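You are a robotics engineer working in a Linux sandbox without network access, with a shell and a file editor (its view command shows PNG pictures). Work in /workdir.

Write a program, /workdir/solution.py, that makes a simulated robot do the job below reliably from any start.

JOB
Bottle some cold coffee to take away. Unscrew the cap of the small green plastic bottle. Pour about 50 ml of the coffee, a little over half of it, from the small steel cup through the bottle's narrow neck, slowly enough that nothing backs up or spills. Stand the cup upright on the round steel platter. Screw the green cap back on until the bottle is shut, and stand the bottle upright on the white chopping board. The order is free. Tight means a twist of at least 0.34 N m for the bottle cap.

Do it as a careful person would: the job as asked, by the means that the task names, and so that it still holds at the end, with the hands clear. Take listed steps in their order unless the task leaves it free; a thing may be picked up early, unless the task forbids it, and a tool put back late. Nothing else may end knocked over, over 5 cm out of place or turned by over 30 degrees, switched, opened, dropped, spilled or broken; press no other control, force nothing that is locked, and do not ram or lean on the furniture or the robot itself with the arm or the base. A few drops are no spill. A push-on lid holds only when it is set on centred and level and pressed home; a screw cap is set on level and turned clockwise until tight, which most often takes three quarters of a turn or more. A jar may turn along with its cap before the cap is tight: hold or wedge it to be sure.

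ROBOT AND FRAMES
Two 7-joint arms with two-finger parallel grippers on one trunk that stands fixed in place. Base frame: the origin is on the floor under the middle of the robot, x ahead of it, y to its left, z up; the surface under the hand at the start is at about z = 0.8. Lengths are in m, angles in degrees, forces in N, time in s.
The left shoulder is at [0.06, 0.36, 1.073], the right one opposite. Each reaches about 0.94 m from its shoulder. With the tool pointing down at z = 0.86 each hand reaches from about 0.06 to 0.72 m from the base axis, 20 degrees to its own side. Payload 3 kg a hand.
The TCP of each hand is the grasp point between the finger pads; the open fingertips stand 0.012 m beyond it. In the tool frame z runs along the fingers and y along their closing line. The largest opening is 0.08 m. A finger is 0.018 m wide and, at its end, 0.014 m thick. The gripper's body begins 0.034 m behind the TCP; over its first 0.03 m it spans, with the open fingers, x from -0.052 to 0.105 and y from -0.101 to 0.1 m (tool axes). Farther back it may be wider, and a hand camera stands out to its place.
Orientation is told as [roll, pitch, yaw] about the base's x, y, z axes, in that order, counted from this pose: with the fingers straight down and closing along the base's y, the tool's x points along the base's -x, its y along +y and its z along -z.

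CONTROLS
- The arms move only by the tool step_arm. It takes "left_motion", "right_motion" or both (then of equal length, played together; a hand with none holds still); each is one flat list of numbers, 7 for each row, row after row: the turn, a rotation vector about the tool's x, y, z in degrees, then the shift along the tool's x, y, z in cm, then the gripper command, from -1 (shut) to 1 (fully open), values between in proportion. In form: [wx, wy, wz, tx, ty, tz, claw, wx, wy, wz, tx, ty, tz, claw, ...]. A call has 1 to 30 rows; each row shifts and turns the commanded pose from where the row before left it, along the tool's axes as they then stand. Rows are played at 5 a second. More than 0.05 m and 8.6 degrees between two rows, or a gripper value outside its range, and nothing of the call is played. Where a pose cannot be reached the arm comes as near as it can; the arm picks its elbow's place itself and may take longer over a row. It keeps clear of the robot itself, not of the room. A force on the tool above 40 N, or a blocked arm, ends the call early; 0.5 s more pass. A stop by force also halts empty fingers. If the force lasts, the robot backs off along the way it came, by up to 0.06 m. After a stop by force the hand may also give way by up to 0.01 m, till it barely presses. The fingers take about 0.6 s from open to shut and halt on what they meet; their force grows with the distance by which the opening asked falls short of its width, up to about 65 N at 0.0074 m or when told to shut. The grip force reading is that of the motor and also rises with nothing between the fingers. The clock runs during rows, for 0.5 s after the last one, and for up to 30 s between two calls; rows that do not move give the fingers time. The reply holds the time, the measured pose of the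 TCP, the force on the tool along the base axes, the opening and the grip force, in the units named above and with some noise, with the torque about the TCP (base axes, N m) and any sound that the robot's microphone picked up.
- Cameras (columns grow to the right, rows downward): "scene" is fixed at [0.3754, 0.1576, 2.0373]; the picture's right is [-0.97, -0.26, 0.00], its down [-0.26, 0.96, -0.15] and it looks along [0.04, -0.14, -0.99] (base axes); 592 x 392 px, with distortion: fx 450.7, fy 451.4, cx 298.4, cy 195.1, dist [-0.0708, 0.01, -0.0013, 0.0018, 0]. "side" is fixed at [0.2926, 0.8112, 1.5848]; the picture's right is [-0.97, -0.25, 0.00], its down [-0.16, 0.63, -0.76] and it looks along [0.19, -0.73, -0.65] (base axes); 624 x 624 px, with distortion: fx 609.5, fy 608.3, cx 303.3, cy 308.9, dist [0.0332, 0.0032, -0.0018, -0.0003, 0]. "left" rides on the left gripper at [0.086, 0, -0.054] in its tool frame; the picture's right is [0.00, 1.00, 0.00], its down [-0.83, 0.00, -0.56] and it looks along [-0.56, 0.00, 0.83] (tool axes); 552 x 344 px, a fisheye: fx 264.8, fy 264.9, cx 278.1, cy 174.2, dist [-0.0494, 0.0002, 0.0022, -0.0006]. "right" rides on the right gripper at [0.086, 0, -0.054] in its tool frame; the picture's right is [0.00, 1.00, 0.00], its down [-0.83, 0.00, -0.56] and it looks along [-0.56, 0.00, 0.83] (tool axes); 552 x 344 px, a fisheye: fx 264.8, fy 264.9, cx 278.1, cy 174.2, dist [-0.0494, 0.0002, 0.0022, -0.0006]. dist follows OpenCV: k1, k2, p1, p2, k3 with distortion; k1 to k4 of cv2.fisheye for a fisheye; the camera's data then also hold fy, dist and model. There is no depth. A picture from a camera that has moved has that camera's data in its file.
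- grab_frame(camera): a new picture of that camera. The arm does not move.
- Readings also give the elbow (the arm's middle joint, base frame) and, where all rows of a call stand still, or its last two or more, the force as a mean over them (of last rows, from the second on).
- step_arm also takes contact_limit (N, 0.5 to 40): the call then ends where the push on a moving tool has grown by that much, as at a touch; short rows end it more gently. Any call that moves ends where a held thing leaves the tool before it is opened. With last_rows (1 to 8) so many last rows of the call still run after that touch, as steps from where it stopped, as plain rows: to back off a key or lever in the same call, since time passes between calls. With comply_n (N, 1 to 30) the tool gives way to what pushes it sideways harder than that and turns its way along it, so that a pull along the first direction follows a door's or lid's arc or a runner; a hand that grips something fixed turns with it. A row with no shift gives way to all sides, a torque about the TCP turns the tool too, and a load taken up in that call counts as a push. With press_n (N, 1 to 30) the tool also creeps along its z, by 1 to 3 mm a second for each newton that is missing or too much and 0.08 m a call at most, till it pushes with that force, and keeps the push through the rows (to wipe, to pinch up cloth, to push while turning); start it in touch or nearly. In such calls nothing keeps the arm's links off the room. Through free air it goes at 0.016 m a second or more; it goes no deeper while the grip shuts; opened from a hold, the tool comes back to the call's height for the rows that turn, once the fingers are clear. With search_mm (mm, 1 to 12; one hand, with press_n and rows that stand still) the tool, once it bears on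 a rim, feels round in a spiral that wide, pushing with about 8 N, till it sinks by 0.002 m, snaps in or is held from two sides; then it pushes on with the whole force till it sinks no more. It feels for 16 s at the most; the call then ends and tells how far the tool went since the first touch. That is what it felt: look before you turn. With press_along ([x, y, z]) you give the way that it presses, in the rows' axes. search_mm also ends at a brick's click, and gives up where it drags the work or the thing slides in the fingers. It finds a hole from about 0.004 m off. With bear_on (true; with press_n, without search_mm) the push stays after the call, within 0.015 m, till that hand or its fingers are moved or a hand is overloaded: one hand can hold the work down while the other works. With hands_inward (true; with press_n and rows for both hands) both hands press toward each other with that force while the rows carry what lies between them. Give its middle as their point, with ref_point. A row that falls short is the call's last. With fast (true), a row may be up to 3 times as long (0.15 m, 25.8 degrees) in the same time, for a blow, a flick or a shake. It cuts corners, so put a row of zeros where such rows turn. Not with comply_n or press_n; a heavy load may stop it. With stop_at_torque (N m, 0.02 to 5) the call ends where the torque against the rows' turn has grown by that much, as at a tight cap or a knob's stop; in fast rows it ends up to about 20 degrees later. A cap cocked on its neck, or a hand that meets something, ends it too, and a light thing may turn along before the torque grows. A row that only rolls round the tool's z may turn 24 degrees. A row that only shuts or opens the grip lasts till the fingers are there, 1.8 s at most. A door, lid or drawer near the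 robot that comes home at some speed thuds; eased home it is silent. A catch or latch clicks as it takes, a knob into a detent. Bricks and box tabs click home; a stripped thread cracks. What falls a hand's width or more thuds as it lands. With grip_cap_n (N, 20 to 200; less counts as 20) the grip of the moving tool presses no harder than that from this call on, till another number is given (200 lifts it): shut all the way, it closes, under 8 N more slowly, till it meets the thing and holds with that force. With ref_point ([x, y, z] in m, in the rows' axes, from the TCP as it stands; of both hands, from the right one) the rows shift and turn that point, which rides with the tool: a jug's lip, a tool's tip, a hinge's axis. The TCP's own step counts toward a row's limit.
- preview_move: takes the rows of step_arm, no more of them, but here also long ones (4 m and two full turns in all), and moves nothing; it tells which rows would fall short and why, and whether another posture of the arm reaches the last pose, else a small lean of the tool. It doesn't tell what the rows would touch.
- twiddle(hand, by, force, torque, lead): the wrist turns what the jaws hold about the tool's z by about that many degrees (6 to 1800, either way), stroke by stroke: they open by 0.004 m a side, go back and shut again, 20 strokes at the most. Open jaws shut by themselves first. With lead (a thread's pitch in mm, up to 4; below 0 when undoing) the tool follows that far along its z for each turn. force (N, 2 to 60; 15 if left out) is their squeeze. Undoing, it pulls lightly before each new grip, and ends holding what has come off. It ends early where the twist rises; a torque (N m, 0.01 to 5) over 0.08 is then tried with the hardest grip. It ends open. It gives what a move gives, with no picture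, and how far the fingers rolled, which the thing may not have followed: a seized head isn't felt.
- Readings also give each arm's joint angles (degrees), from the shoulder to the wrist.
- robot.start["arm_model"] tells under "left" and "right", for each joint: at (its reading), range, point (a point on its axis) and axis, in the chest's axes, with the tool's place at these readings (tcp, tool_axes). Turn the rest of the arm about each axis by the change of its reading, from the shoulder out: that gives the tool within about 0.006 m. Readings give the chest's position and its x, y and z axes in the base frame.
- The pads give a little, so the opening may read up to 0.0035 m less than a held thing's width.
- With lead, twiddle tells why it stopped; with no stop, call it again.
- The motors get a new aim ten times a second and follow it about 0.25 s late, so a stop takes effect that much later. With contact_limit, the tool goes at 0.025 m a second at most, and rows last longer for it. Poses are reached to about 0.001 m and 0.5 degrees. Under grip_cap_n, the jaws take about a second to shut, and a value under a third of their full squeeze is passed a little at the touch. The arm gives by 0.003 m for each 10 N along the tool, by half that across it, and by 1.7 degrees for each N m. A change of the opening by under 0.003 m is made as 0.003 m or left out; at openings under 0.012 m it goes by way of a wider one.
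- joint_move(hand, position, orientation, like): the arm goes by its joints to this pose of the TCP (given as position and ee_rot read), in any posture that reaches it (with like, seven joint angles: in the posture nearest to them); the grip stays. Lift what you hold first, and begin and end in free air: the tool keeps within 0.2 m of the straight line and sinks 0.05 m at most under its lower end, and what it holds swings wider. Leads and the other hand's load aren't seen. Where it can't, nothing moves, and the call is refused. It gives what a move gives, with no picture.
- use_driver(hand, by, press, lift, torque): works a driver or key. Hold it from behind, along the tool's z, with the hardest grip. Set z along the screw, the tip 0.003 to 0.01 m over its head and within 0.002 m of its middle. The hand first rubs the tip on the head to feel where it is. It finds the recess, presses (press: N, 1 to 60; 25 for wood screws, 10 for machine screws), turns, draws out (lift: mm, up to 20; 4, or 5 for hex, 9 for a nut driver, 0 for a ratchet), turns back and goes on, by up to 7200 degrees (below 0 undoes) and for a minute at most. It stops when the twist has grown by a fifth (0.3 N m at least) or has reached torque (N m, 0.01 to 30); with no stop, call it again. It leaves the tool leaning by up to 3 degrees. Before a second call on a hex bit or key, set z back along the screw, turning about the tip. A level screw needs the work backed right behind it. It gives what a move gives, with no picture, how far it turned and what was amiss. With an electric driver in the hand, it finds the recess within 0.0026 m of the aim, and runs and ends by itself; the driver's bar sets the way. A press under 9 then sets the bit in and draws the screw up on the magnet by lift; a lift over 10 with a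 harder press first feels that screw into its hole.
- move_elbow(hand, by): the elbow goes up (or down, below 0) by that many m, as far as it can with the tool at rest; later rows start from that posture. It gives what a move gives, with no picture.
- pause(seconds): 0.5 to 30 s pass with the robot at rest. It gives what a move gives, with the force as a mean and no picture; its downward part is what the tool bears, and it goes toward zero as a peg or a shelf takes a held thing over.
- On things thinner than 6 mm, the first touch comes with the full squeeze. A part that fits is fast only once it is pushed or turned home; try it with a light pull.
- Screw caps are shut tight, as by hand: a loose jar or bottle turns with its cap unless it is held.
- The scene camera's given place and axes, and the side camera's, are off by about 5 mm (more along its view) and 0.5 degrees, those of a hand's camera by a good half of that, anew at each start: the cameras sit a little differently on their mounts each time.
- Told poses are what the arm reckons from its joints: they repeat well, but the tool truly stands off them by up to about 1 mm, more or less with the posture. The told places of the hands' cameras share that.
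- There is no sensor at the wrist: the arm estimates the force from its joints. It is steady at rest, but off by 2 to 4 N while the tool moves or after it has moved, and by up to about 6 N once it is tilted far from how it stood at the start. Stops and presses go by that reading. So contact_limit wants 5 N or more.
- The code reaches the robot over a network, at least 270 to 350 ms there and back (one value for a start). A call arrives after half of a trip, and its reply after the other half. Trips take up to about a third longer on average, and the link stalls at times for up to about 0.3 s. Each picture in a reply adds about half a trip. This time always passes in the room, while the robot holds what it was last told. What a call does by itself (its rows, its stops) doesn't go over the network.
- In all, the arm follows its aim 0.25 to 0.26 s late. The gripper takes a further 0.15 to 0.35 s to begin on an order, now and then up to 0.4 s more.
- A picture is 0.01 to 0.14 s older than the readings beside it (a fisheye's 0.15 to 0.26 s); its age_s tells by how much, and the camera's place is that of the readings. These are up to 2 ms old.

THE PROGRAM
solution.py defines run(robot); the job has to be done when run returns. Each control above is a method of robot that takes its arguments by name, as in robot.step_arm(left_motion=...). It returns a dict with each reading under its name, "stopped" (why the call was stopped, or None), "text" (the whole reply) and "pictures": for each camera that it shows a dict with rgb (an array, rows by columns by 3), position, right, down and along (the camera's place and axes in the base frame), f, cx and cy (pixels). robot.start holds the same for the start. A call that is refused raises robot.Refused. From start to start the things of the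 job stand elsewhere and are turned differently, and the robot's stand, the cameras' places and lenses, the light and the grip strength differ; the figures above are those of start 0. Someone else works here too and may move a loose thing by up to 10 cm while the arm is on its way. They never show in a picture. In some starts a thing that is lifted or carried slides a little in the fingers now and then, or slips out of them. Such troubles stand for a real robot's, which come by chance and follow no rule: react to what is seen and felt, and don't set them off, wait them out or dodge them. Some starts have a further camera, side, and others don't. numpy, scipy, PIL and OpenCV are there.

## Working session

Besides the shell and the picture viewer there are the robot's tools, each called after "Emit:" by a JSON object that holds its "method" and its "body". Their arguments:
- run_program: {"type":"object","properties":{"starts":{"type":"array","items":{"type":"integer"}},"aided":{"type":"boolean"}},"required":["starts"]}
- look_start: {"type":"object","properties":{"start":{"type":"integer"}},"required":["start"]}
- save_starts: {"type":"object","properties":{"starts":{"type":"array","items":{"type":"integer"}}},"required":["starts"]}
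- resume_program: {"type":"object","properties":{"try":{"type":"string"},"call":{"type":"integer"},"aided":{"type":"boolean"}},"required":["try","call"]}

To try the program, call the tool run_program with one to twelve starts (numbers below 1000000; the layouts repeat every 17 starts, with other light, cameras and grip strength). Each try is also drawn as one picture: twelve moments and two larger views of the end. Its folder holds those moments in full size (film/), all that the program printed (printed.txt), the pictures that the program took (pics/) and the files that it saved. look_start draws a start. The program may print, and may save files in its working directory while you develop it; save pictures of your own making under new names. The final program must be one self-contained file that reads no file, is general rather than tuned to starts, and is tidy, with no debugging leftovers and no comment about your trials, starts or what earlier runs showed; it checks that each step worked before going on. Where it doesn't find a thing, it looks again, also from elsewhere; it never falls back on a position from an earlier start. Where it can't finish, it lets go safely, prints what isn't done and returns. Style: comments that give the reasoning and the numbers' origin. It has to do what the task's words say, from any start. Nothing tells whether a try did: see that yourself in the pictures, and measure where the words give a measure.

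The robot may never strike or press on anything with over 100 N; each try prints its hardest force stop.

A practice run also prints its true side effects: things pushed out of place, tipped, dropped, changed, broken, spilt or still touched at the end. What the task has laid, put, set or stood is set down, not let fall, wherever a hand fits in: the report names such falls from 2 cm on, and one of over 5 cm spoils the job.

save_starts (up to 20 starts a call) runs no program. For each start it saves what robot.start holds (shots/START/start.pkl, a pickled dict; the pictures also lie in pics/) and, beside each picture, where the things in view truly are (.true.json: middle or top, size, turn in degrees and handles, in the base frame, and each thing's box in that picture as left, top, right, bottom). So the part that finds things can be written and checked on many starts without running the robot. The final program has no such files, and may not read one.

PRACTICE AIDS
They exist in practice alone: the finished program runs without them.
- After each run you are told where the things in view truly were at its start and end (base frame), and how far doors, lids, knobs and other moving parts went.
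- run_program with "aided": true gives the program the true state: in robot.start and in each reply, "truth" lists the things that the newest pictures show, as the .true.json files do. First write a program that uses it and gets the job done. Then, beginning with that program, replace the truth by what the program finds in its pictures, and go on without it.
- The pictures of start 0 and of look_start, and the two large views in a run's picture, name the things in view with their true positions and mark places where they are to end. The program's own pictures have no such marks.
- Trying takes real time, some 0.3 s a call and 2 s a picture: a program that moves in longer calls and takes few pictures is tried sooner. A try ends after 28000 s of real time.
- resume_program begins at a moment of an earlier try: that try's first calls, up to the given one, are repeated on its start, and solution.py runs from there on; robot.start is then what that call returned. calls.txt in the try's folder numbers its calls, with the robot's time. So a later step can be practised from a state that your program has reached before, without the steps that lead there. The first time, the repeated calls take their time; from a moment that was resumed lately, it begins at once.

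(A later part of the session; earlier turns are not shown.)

```bash
cd /workdir; sed -n 1100,1630p solution.py
```

```text
                    break
                left.move(*stages(heading)[stage], speed=speed)
            else:
                left.shut(grip.force)
                if left.holds(grip.width):
                    return
                self.let_go_sideways()
            if not seen:
                self.search(name)
        raise Unfinished(f"no hold on the {name}")

    def let_go_sideways(self, back=0.07):
        self.left.open()
        self.cup_in_hand = None
        self.left.move(self.left.place - back * self.left.axes[:, 2], speed=0.12)

    def hold_bottle(self):
        if not self.left.holds(BOTTLE_GRIP.width):
            self.clear_right()
            self.take_sideways("bottle", BOTTLE_GRIP)
        self.make_room()

    def leave_bottle(self):
        """Draw back from the bottle, if it is held, out of the right arm's way."""
        if self.left.holds(BOTTLE_GRIP.width):
            self.let_go_sideways(back=min(0.22, self.left.place[0] - NEAREST))

    def make_room(self):
        """If need be, shift the held bottle to the nearest spot where both arms have room:
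        0.47 m from the left shoulder the forearm is out of the other hand's sweep, and
        0.62 m from the right one that arm is not yet stretched."""
        left, others = self.left, self.others("bottle")
        near, far = (apart(SPOTS, arm.pivots[0]) for arm in self.arms)
        # Going no nearer to the robot than x = 0.44 keeps it on the counter.
        spots = SPOTS[(near > 0.47) & (far < 0.62) & (SPOTS[:, 0] > min(self.bottle[0], 0.44))]
        for spot in spots[np.argsort(apart(spots, self.bottle))]:
            heading = left.bearing(spot) + BOTTLE_GRIP.headings[0]
            if hand_room(spot, heading, others) > 0.015 and apart(others, spot).min() > 0.13:
                break
        place, axes = grip_pose(spot, heading, BOTTLE_GRIP)
        if apart(spot, self.bottle) < 0.02 and abs(heading - heading_of(left.axes[:, 2])) < 18:
            return
        # It is lifted just off the counter, or over the cup if that stands in the way.
        free = all(hand_room(p, heading_of(a[:, 2]), others) > 0 and apart(p, self.cup) > 0.075
                   for p, a in left.way_to(place, axes, speed=0.05))
        lift = (0.006 if free else CUP_HEIGHT + 0.015) * UP
        left.move(left.place + lift)
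        left.move(place + lift, axes, speed=0.12)
        left.move(place + 0.006 * UP, speed=0.1)
        left.feel(place)
        self.bottle = at_height(spot, COUNTER)
        # Let go for a moment, it stands plumb again even if it slid on the way.
        left.open()
        left.shut(BOTTLE_GRIP.force)
        if not left.holds(BOTTLE_GRIP.width):
            raise Unfinished("the bottle slipped out of the fingers")

    # .................................................... the right hand
    def clear_right(self):
        """Take the right hand up and aside, out of the left arm's way."""
        right = self.right
        if right.place[2] < 1.0:
            right.move(at_height(right.place, 1.01))
        y = min(self.bottle[1] - 0.33, -0.2)
        if right.place[1] > y + 0.01:
            right.roll_to(CROSSWISE)
            right.move([self.board[0][0] - 0.03, y, right.place[2]], downward(CROSSWISE))

    def wound(self, place, share):
        """The right hand's yaw over a place with this share of a stroke, counted from
        the middle of the wrist's range, already turned anticlockwise."""
        right = self.right
        return right.bearing(place) + 62 + share * STROKE

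    def look_from_right(self):
        """A view in which the left hand and what the right holds are marked as in the way."""
        view = self.right.look()
        if self.left.holds(BOTTLE_GRIP.width):
            view.cover(self.left.place + CAMERA_BOX @ self.left.axes.T)
        if self.right.holds(2 * CAP_RADIUS):
            held = solid(SHUT_BOTTLE, 1.1) - CAP_SEAT * UP if self.capped else solid(CAP, 1.1)
            view.cover(view.from_tool(held @ FINGERS_DOWN + CAP_GRIP * UP))
        return view

    def sight_top(self, height, yaws):
        """Look down at the bottle at one yaw after another until its cap or its mouth
        shows. Returns where that is and the yaw."""
        for yaw in yaws:
            self.right.roll_to(yaw)
            self.right.move(at_height(self.bottle, height), downward(yaw))
            view = self.look_from_right()
            foot = self.find_bottle(view, self.bottle, self.bottle[2])
            mouth = fit_mouth(view, (self.bottle if foot is None else foot) + MOUTH * UP)
            if mouth is not None or (foot is not None and not self.has_cap):
                self.capped = mouth is None
                return foot if self.capped else mouth, yaw
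        raise Unfinished("no sight of the bottle's top")

    def centre_over_bottle(self, last_yaw):
        """Bring the right hand over the bottle's top. It looks from two sides, both away
        from the left hand; the camera's own error turns with it and so can be taken out."""
        right = self.right
        sides = heading_of(self.left.axes[:, 2]) + np.array([[55, 70, 85], [175, 160, 145]])
        height = self.bottle[2] + MOUTH + 0.05
        if apart(right.place, self.bottle) > 0.05:
            right.roll_to(CROSSWISE)
            right.move(at_height(self.bottle, height + 0.02), downward(CROSSWISE))
        elif right.place[2] < height - 0.01:
            right.move(at_height(right.place, height))
        tops, yaws = zip(*(self.sight_top(height, side) for side in sorted(
            sides, key=lambda side: -abs(side[0] - last_yaw))))
        if apart(*tops) > 0.008:
            raise Unfinished("the bottle's top doesn't stay in place")
        top = np.linalg.solve(np.block([[np.eye(2), turn(yaw * UP)[:2, :2]] for yaw in yaws]),
                              np.r_[tops[0][:2], tops[1][:2]])
        self.bottle = at_height(top, self.bottle[2])
        right.roll_to(last_yaw)

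    def grip_cap(self, yaw, risen=0.0):
        """Close the right hand on the cap, which stands risen above its seat."""
        right = self.right
        right.roll_to(yaw)
        right.move(self.bottle + (CAP_SEAT + risen + CAP_GRIP) * UP, downward(yaw), speed=0.07)
        right.shut(CAP_FORCE)
        if not right.holds(2 * CAP_RADIUS):
            raise Unfinished("no hold on the cap")

    def screw(self, steps, press=0.0, **options):
        """Turn the cap clockwise by these steps in degrees, following the thread, and
        press m deeper than that. Returns the angle turned and why it stopped."""
        right = self.right
        place, axes, wrist = right.place, right.axes, right.yaw
        # Only a pure roll may go fast. So the hand first goes to the middle of the
        # thread's way, and the arm's give takes up the other 0.8 mm at either end.
        place = place - (press + np.sum(steps) / 720 * PITCH) * UP
        poses = [(place, axes @ turn([0, 0, angle])) for angle in np.cumsum([0, *steps])]
        stopped = right.follow(poses, **options)
        return wrist - right.yaw, stopped

    def unscrew(self):
        right = self.right
        if not self.has_cap:
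            right.open()
            self.hold_bottle()
            self.centre_over_bottle(self.wound(self.bottle, -0.5))
        for stroke in range(6):
            if not self.capped:
                break
            self.grip_cap(self.wound(self.bottle, -0.5), min(stroke, 1) * STROKE / 360 * PITCH)
            # The first 20 degrees, in which the cap breaks loose, go slowly.
            self.screw([-4] * 5 + [(20 - STROKE) / 8] * 8)
            # The thread is longer than one stroke. A light pull tells whether it has ended.
            if stroke and not right.feel(right.place + 0.018 * UP, limit=8):
                self.capped = not right.holds(2 * CAP_RADIUS)
            if self.capped:
                right.open(CAP_CLEAR)
        else:
            raise Unfinished("the cap doesn't come off")
        self.clear_right()
        if self.left.holds(BOTTLE_GRIP.width):
            self.let_go_sideways()

    def fetch_cap(self):
        """Find the cap, which has fallen from the right hand, and pick it up."""
        right, tall = self.right, self.others()
        self.leave_bottle()
        lost_at = right.place
        right.move(at_height(lost_at, 1.15))
        for _, y in sorted(LOOKOUTS, key=lambda ys: abs(ys[1] - lost_at[1])):
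            right.move(*lookout(y))
            cap = find_loose_cap(right.look(), self.bottle, lost_at)
            if cap is not None:
                break
        else:
            raise Unfinished("no sight of the cap")
        # Pointing down, the hand's body lies 0.09 m farther forward than a sideways one's.
        yaw = max((0, -30, 30, -60, 60, 90),
                  key=lambda yaw: min(hand_room(cap + 0.09 * level(yaw), yaw, tall), 0.015))
        cap = self.ground(cap)
        right.move(cap + 0.21 * UP, downward(yaw))
        for height, close in ((0.05, False), (CAP_GRIP + 0.002, True)):
            cap, right_way_up = fit_loose_cap(right.look(), cap)
            if close and not right_way_up:
                raise Unfinished("the cap has fallen on its side or its back")
            if right.feel(cap + height * UP, limit=8):
                raise Unfinished("the hand has no room at the cap")
        right.shut(CAP_FORCE)
        right.move(cap + 0.21 * UP, speed=0.12)
        if not self.has_cap:
            raise Unfinished("no hold on the cap")

    def set_cap_on(self):
        """Lower the held cap over the neck, level and centred, until it bears on the thread."""
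        right = self.right
        yaw, usual = self.wound(self.bottle, 0.5), (CAP_GRIP * UP, FINGERS_DOWN)
        self.centre_over_bottle(yaw)
        foot, axes = fit_held_cap(right.look(), usual[0]) or usual
        # The fit is good to 2 mm and 2 degrees; only clearly more than that is a slide.
        if abs(foot[0]) < 0.0025 and abs(turn_vector(axes @ FINGERS_DOWN)[1]) < 3:
            foot, axes = foot * UP, FINGERS_DOWN
        tool = turn(yaw * UP) @ axes.T
        seated = self.bottle + CAP_SEAT * UP - tool @ foot
        right.move(seated + 0.017 * UP, tool, speed=0.07)
        right.feel(seated - 0.003 * UP, tool)
        # On the thread it stands 2 mm above its seat; on the neck's rim, 13.
        if right.place[2] > seated[2] + 0.007:
            right.follow([(right.place, right.axes)] * 3, press_n=8, search_mm=4)
        if right.place[2] > seated[2] + 0.007:
            right.move(right.place + 0.04 * UP)
            raise Unfinished("the cap doesn't go over the neck")
        right.open(CAP_CLEAR)
        self.capped, self.screwed = True, 0.0

    def start_thread(self):
        """The first half turn, which is free and so may go fast."""
        # 1 mm of the arm's give presses the cap on with 3 N.
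        self.screwed, stopped = self.screw([STROKE / 15] * 15, 0.001, stop_at_torque=TIGHT)
        if stopped:
            # Stiff so soon, it is cocked: back it off, so that it drops level.
            self.screw([-min(self.screwed + 30, STROKE) / 15] * 15)
            self.screwed = 0.0

    def tighten(self):
        """Turn the cap on for one stroke at most. Returns whether it got tight.

        A moving wrist reads its torque only to 0.2 N m, so its stop just ends the long
        way. Short turns follow, each worth 0.1 N m. What both wrists lose as the cap is
        let go tells the twist to 0.1 N m, and has to be enough twice running."""
        left, right = self.arms
        turned, _ = self.screw([7] * 6 + [3] * 23, stop_at_torque=TIGHT)
        twists = [0.0]
        for _ in np.arange(turned, STROKE, 7.5):
            self.screw([2.5] * 3)
            loaded = right.twist - left.twist
            right.open(CAP_CLEAR)
            twists.append((loaded - (right.twist - left.twist)) / 2)
            right.shut(CAP_FORCE)
            if min(twists[-2:]) > TIGHT:
                print(f"Shut the cap with about {twists[-1]:.1f} N m.")
                return True
        self.screwed += STROKE
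        return False

    def screw_on(self):
        right = self.right
        if not self.capped and not self.has_cap:
            self.fetch_cap()
        self.hold_bottle()
        start = self.wound(self.bottle, 0.5)
        if self.capped:
            right.open()
            self.centre_over_bottle(start)
        else:
            self.set_cap_on()
        for _ in range(5):
            self.grip_cap(start, max(THREAD - self.screwed, 0) / 360 * PITCH)
            if not self.screwed:
                self.start_thread()
            elif self.tighten():
                return
            right.open(CAP_CLEAR)
        raise Unfinished("the cap doesn't get tight")

    # ............................................................ the cup
    def look_at_held_cup(self):
        """Measure the cup in the fingers anew. Returns it and the view around it."""
        left = self.left
        for _ in range(2):
            view = left.look()
            if not left.holds(CUP_GRIP.width):
                raise Unfinished("the cup slipped out of the fingers")
            found = fit_held_cup(view, *self.cup_in_hand)
            if found:
                cup, self.cup_in_hand = found
                wall = solid([(CUP_RADIUS, 0), (CUP_RADIUS, -CUP_HEIGHT)], 1.05)
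                view.cover(cup.rim + wall @ cup.axes.T)
                return cup, view
            left.move(left.place + 0.01 * UP, speed=0.05)
        raise Unfinished("the cup's rim doesn't show")

    def cup_pose(self, lip, heading, tilt=0.0):
        """The tool's pose that has the cup tipped toward heading with its lip here."""
        rim, dip = self.cup_in_hand
        tool = sideways(heading, tilt + dip)
        return lip - CUP_RIM * sideways(heading, tilt)[:, 2] - tool @ rim, tool

    def carry_cup(self, lip, heading, tilt=0.0, pace=1.0):
        self.left.move(*self.cup_pose(lip, heading, tilt),
                       speed=CARRY_SPEED * pace, spin=CARRY_SPIN * pace)

    def take_cup(self):
        self.take_sideways("cup", CUP_GRIP)
        place, axes = grip_pose(self.cup, 0, CUP_GRIP)
        self.cup_in_hand = (at_height(self.cup, COUNTER + CUP_HEIGHT) - place) @ axes, CUP_GRIP.dip
        self.coffee = self.look_at_held_cup()[0].volume()
        self.coffee_at_first = self.coffee_at_first or self.coffee

    def lift_cup(self):
        if not self.cup_in_hand:
            self.take_cup()
        # At this height the cup's foot and the hand pass over the open bottle.
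        self.left.move(at_height(self.left.place, COUNTER + MOUTH + 0.07), speed=CARRY_SPEED)

    def come_up_to_mouth(self, first_tilt, last_tilt):
        """Bring the cup up to the bottle by stages and tip it, short of running over.
        Returns the mouth, measured in one picture with the lip, and the heading."""
        back = 0.19
        for _ in range(6):
            mouth = planned = at_height(self.bottle, COUNTER + MOUTH)
            heading = self.easiest(CUP_GRIP, mouth, lambda h: [
                self.cup_pose(mouth - back * level(h) + 0.1 * UP, h),
                self.cup_pose(mouth + FALL * UP, h, last_tilt)], self.others("cup", "bottle"))
            self.carry_cup(mouth - back * level(heading) + 0.1 * UP, heading)
            seen = self.notice(self.look_at_held_cup()[1])
            back = 0.19 if seen else 0.28
            if not seen or apart(self.bottle, planned) > 0.025:
                continue
            mouth = at_height(self.bottle, COUNTER + MOUTH)
            for short, above, below, pace in POURING_STAGES:
                self.carry_cup(mouth - short * level(heading) + above * UP, heading,
                               first_tilt - below, pace)
                mouth = fit_mouth(self.look_at_held_cup()[1], mouth)
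                if mouth is None:
                    break
            else:
                self.bottle = at_height(mouth, COUNTER)
                return mouth, heading
        raise Unfinished("no sight of the bottle's mouth")

    def pour(self):
        """Tip the cup steadily as far as leaves the right rest in it, then right it at
        once: a stream that falters dribbles. The level afterward tells what went out."""
        left = self.left
        self.lift_cup()
        rest = max(self.coffee_at_first - PORTION, 0.0)
        for _ in range(3):
            if self.coffee < rest + 6:
                print(f"Poured about {self.coffee_at_first - self.coffee:.0f} ml.")
                return
            first = tilt_that_leaves(self.coffee, FIRST_HEAD)
            last = tilt_that_leaves(rest, RUNNING_HEAD)
            mouth, heading = self.come_up_to_mouth(first, last)
            # The lip draws back as the stream gathers, and comes forward as it dies.
            tilts = np.r_[first - 5, first - 3.5,
                          np.linspace(first - 2, last, np.clip(int(last - first) + 4, 2, 24))]
            throws = np.interp(tilts, [first + 1, first + 5], [DRIP, THROW])
            righting = np.array([5, 12, 19, 24, 27])
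            throws = np.r_[throws, np.interp(righting, [0, 17], [THROW, DRIP])]
            poses = [self.cup_pose(pouring_lip(mouth, heading, tilt, throw), heading, tilt)
                     for tilt, throw in zip(np.r_[tilts, last - righting], throws)]
            left.move(*poses[0], speed=0.03)
            left.follow(poses[1:])
            self.carry_cup(mouth - 0.06 * level(heading) + 0.05 * UP, heading)
            self.coffee = self.look_at_held_cup()[0].volume()
        raise Unfinished("too little coffee went out")

    def landing(self, spot, heading):
        """The tool's pose that has the cup's foot on a spot. If the tapered cup has crept
        up in the fingers, the palm would meet the platter's 22 mm brim first; the cup
        is then tipped a little, to land on the front of its foot."""
        rim, dip = self.cup_in_hand
        for tilt in range(25):
            tool = sideways(heading, tilt + dip)
            toe = tool @ rim + sideways(heading, tilt) @ [-CUP_HEIGHT, 0, CUP_FOOT]
            if (tool @ PALM - toe)[2] > 0.027:
                break
        return spot + CUP_FOOT * level(heading) - toe, tool

    def set_cup_down(self, spot, heading):
        """Lower the cup until it stands at this spot, and let go."""
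        left = self.left
        # This clears the platter's brim, in case that has come under the cup.
        left.move(*self.landing(spot + 0.03 * UP, heading), speed=CARRY_SPEED, spin=CARRY_SPIN)
        self.look_at_held_cup()
        touched = left.feel(*self.landing(spot - 0.012 * UP, heading))
        cup = self.look_at_held_cup()[0]
        lowest = (cup.bead(CUP_FOOT) - CUP_HEIGHT * cup.axis)[:, 2].min()
        if not touched or lowest > spot[2] + 0.007:
            left.move(left.place + 0.04 * UP, speed=CARRY_SPEED)
            raise Unfinished("the cup finds no flat ground")
        left.open()
        standing = fit_held_cup(left.look(), *self.cup_in_hand)
        self.cup = spot
        self.let_go_sideways()
        if not standing:
            raise Unfinished("the cup isn't seen standing")

    def stand_cup(self):
        left = self.left
        if not self.cup_in_hand:
            self.search("cup")
            if apart(self.cup, self.platter) < PLATTER_BANDS[0][0] - CUP_RADIUS:
                return
            self.lift_cup()

        def lip(heading, back, above):
            return self.platter + (CUP_HEIGHT + above) * UP + (CUP_RIM - back) * level(heading)

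        # The cup hides what is under it, so the hand comes in from behind and looks twice.
        for back in (0.19, 0.26, 0.19, 0.26):
            planned = self.platter
            heading = self.easiest(CUP_GRIP, planned, lambda h: [
                self.cup_pose(lip(h, back, 0.06), h),
                self.cup_pose(lip(h, 0, 0), h)], self.others("cup"))
            for stage in ((back, 0.06), (0.1, 0.04)):
                self.carry_cup(lip(heading, *stage), heading)
                platter = find_platter(self.look_at_held_cup()[1], self.platter)
                if platter is None:
                    break
                self.platter = platter
            if platter is not None and apart(platter, planned) < 0.03:
                break
        else:
            raise Unfinished("no sight of the platter")
        self.set_cup_down(self.platter, heading)

    # ......................................................... the bottle
    def take_bottle_again(self):
        """Find the bottle, which has left the right hand, and take it by the cap."""
        right = self.right
        right.open()
        right.move(at_height(right.place, 1.1))
        below = self.ground(right.place)
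        foot = self.find_bottle(right.look(), below, below[2])
        if foot is None:
            raise Unfinished("the bottle isn't seen standing")
        self.bottle = self.ground(foot)
        self.centre_over_bottle(CROSSWISE)
        self.grip_cap(CROSSWISE)

    def way_onto_board(self):
        """The places that lead from the bottle round the salt pot to a spot on the board
        where the hand has room."""
        middle, axes = self.board
        if self.pot is None:
            return [middle]
        spot = middle + 0.045 * axes[:, 1] * np.sign((middle - self.pot) @ axes[:, 1])
        if apart(np.linspace(self.right.place, spot), self.pot).min() > 0.105:
            return [spot]
        return [self.pot + [-0.11, 0.06, 0], self.pot + [-0.11, -0.06, 0], spot]

    def set_on_board(self, length, lift):
        """Carry what hangs this far under the right hand at this lift, and set it down."""
        right, way = self.right, self.way_onto_board()
        right.move(at_height(right.place, BOARD_TOP + length + lift), speed=max(lift, 0.06))
        for place in way:
            right.move(place + (length + lift) * UP, downward(-20), speed=0.15)
        right.move(way[-1] + (length + 0.012) * UP, speed=0.1)
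        if not right.feel(way[-1] + (length - 0.008) * UP):
            self.survey_board()
            raise Unfinished("the board isn't where it was")
        # Eased off by 1 mm, the thing doesn't spring as the fingers part.
        right.move(right.place + 0.001 * UP)
        right.open(CAP_CLEAR)
        right.open()
        right.move(at_height(right.place, 1.06))

    def stand_bottle(self):
        """Carry the shut bottle by its cap: low, unless the salt pot may be in the way."""
        right = self.right
        self.leave_bottle()
        if not right.holds(2 * CAP_RADIUS):
            self.take_bottle_again()
        low = self.pot is not None and right.place[2] < 1.0
        self.set_on_board(CAP_SEAT + CAP_GRIP, 0.015 if low else OVER_POT)
        if self.find_bottle(right.look(), right.place, BOARD_TOP) is None:
            raise Unfinished("the bottle isn't seen standing on the board")

    # ............................................................. trouble
    def take_stock(self):
        """Open any hand that has shut on nothing, and note where it lost its load."""
        left, right = self.arms
        if right.claw == -1 and not right.holds(2 * CAP_RADIUS):
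            right.open()
        name, grip = ("cup", CUP_GRIP) if self.cup_in_hand else ("bottle", BOTTLE_GRIP)
        if left.claw == -1 and not left.holds(grip.width):
            setattr(self, name, at_height(left.place, COUNTER))
            self.let_go_sideways()

    def free_left(self):
        left = self.left
        if self.cup_in_hand:
            heading = heading_of(left.axes[:, 2] + left.axes[:, 0])
            self.lift_cup()
            self.carry_cup(self.cup + (MOUTH + 0.1) * UP + CUP_RIM * level(heading), heading)
            self.set_cup_down(self.cup, heading)
        elif left.claw < 1:
            self.let_go_sideways()

    def free_right(self):
        right = self.right
        if self.has_cap:
            self.clear_right()
            self.set_on_board(CAP_GRIP, OVER_POT)
        if right.holds(2 * CAP_RADIUS):
            right.feel(self.ground(right.place))
        right.open()
        right.move(at_height(right.place, max(right.place[2], 1.06)))

    def attempt(self, name, step):
        """Do a step, beginning it anew if it fails. Returns whether it was done."""
        for _ in range(TRIES):
            try:
                self.take_stock()
                step()
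                return True
            except (Unfinished, self.left.robot.Refused) as trouble:
                print(f"Trying to {name}: {trouble}")
        return False


def run(robot):
    job = Job(robot)
    steps = [("find the things", job.survey),
             ("unscrew the cap", job.unscrew),
             ("pour the coffee", job.pour),
             ("stand the cup on the platter", job.stand_cup),
             ("find the board again", job.survey_board),
             ("screw the cap on", job.screw_on),
             ("stand the bottle on the board", job.stand_bottle)]
    for number, step in enumerate(steps):
        if not job.attempt(*step):
            job.attempt("free the right hand", job.free_right)
            job.attempt("free the left hand", job.free_left)
            print("Not done: " + "; ".join(name for name, _ in steps[number:]) + ".")
            return
    print("Done.")
```

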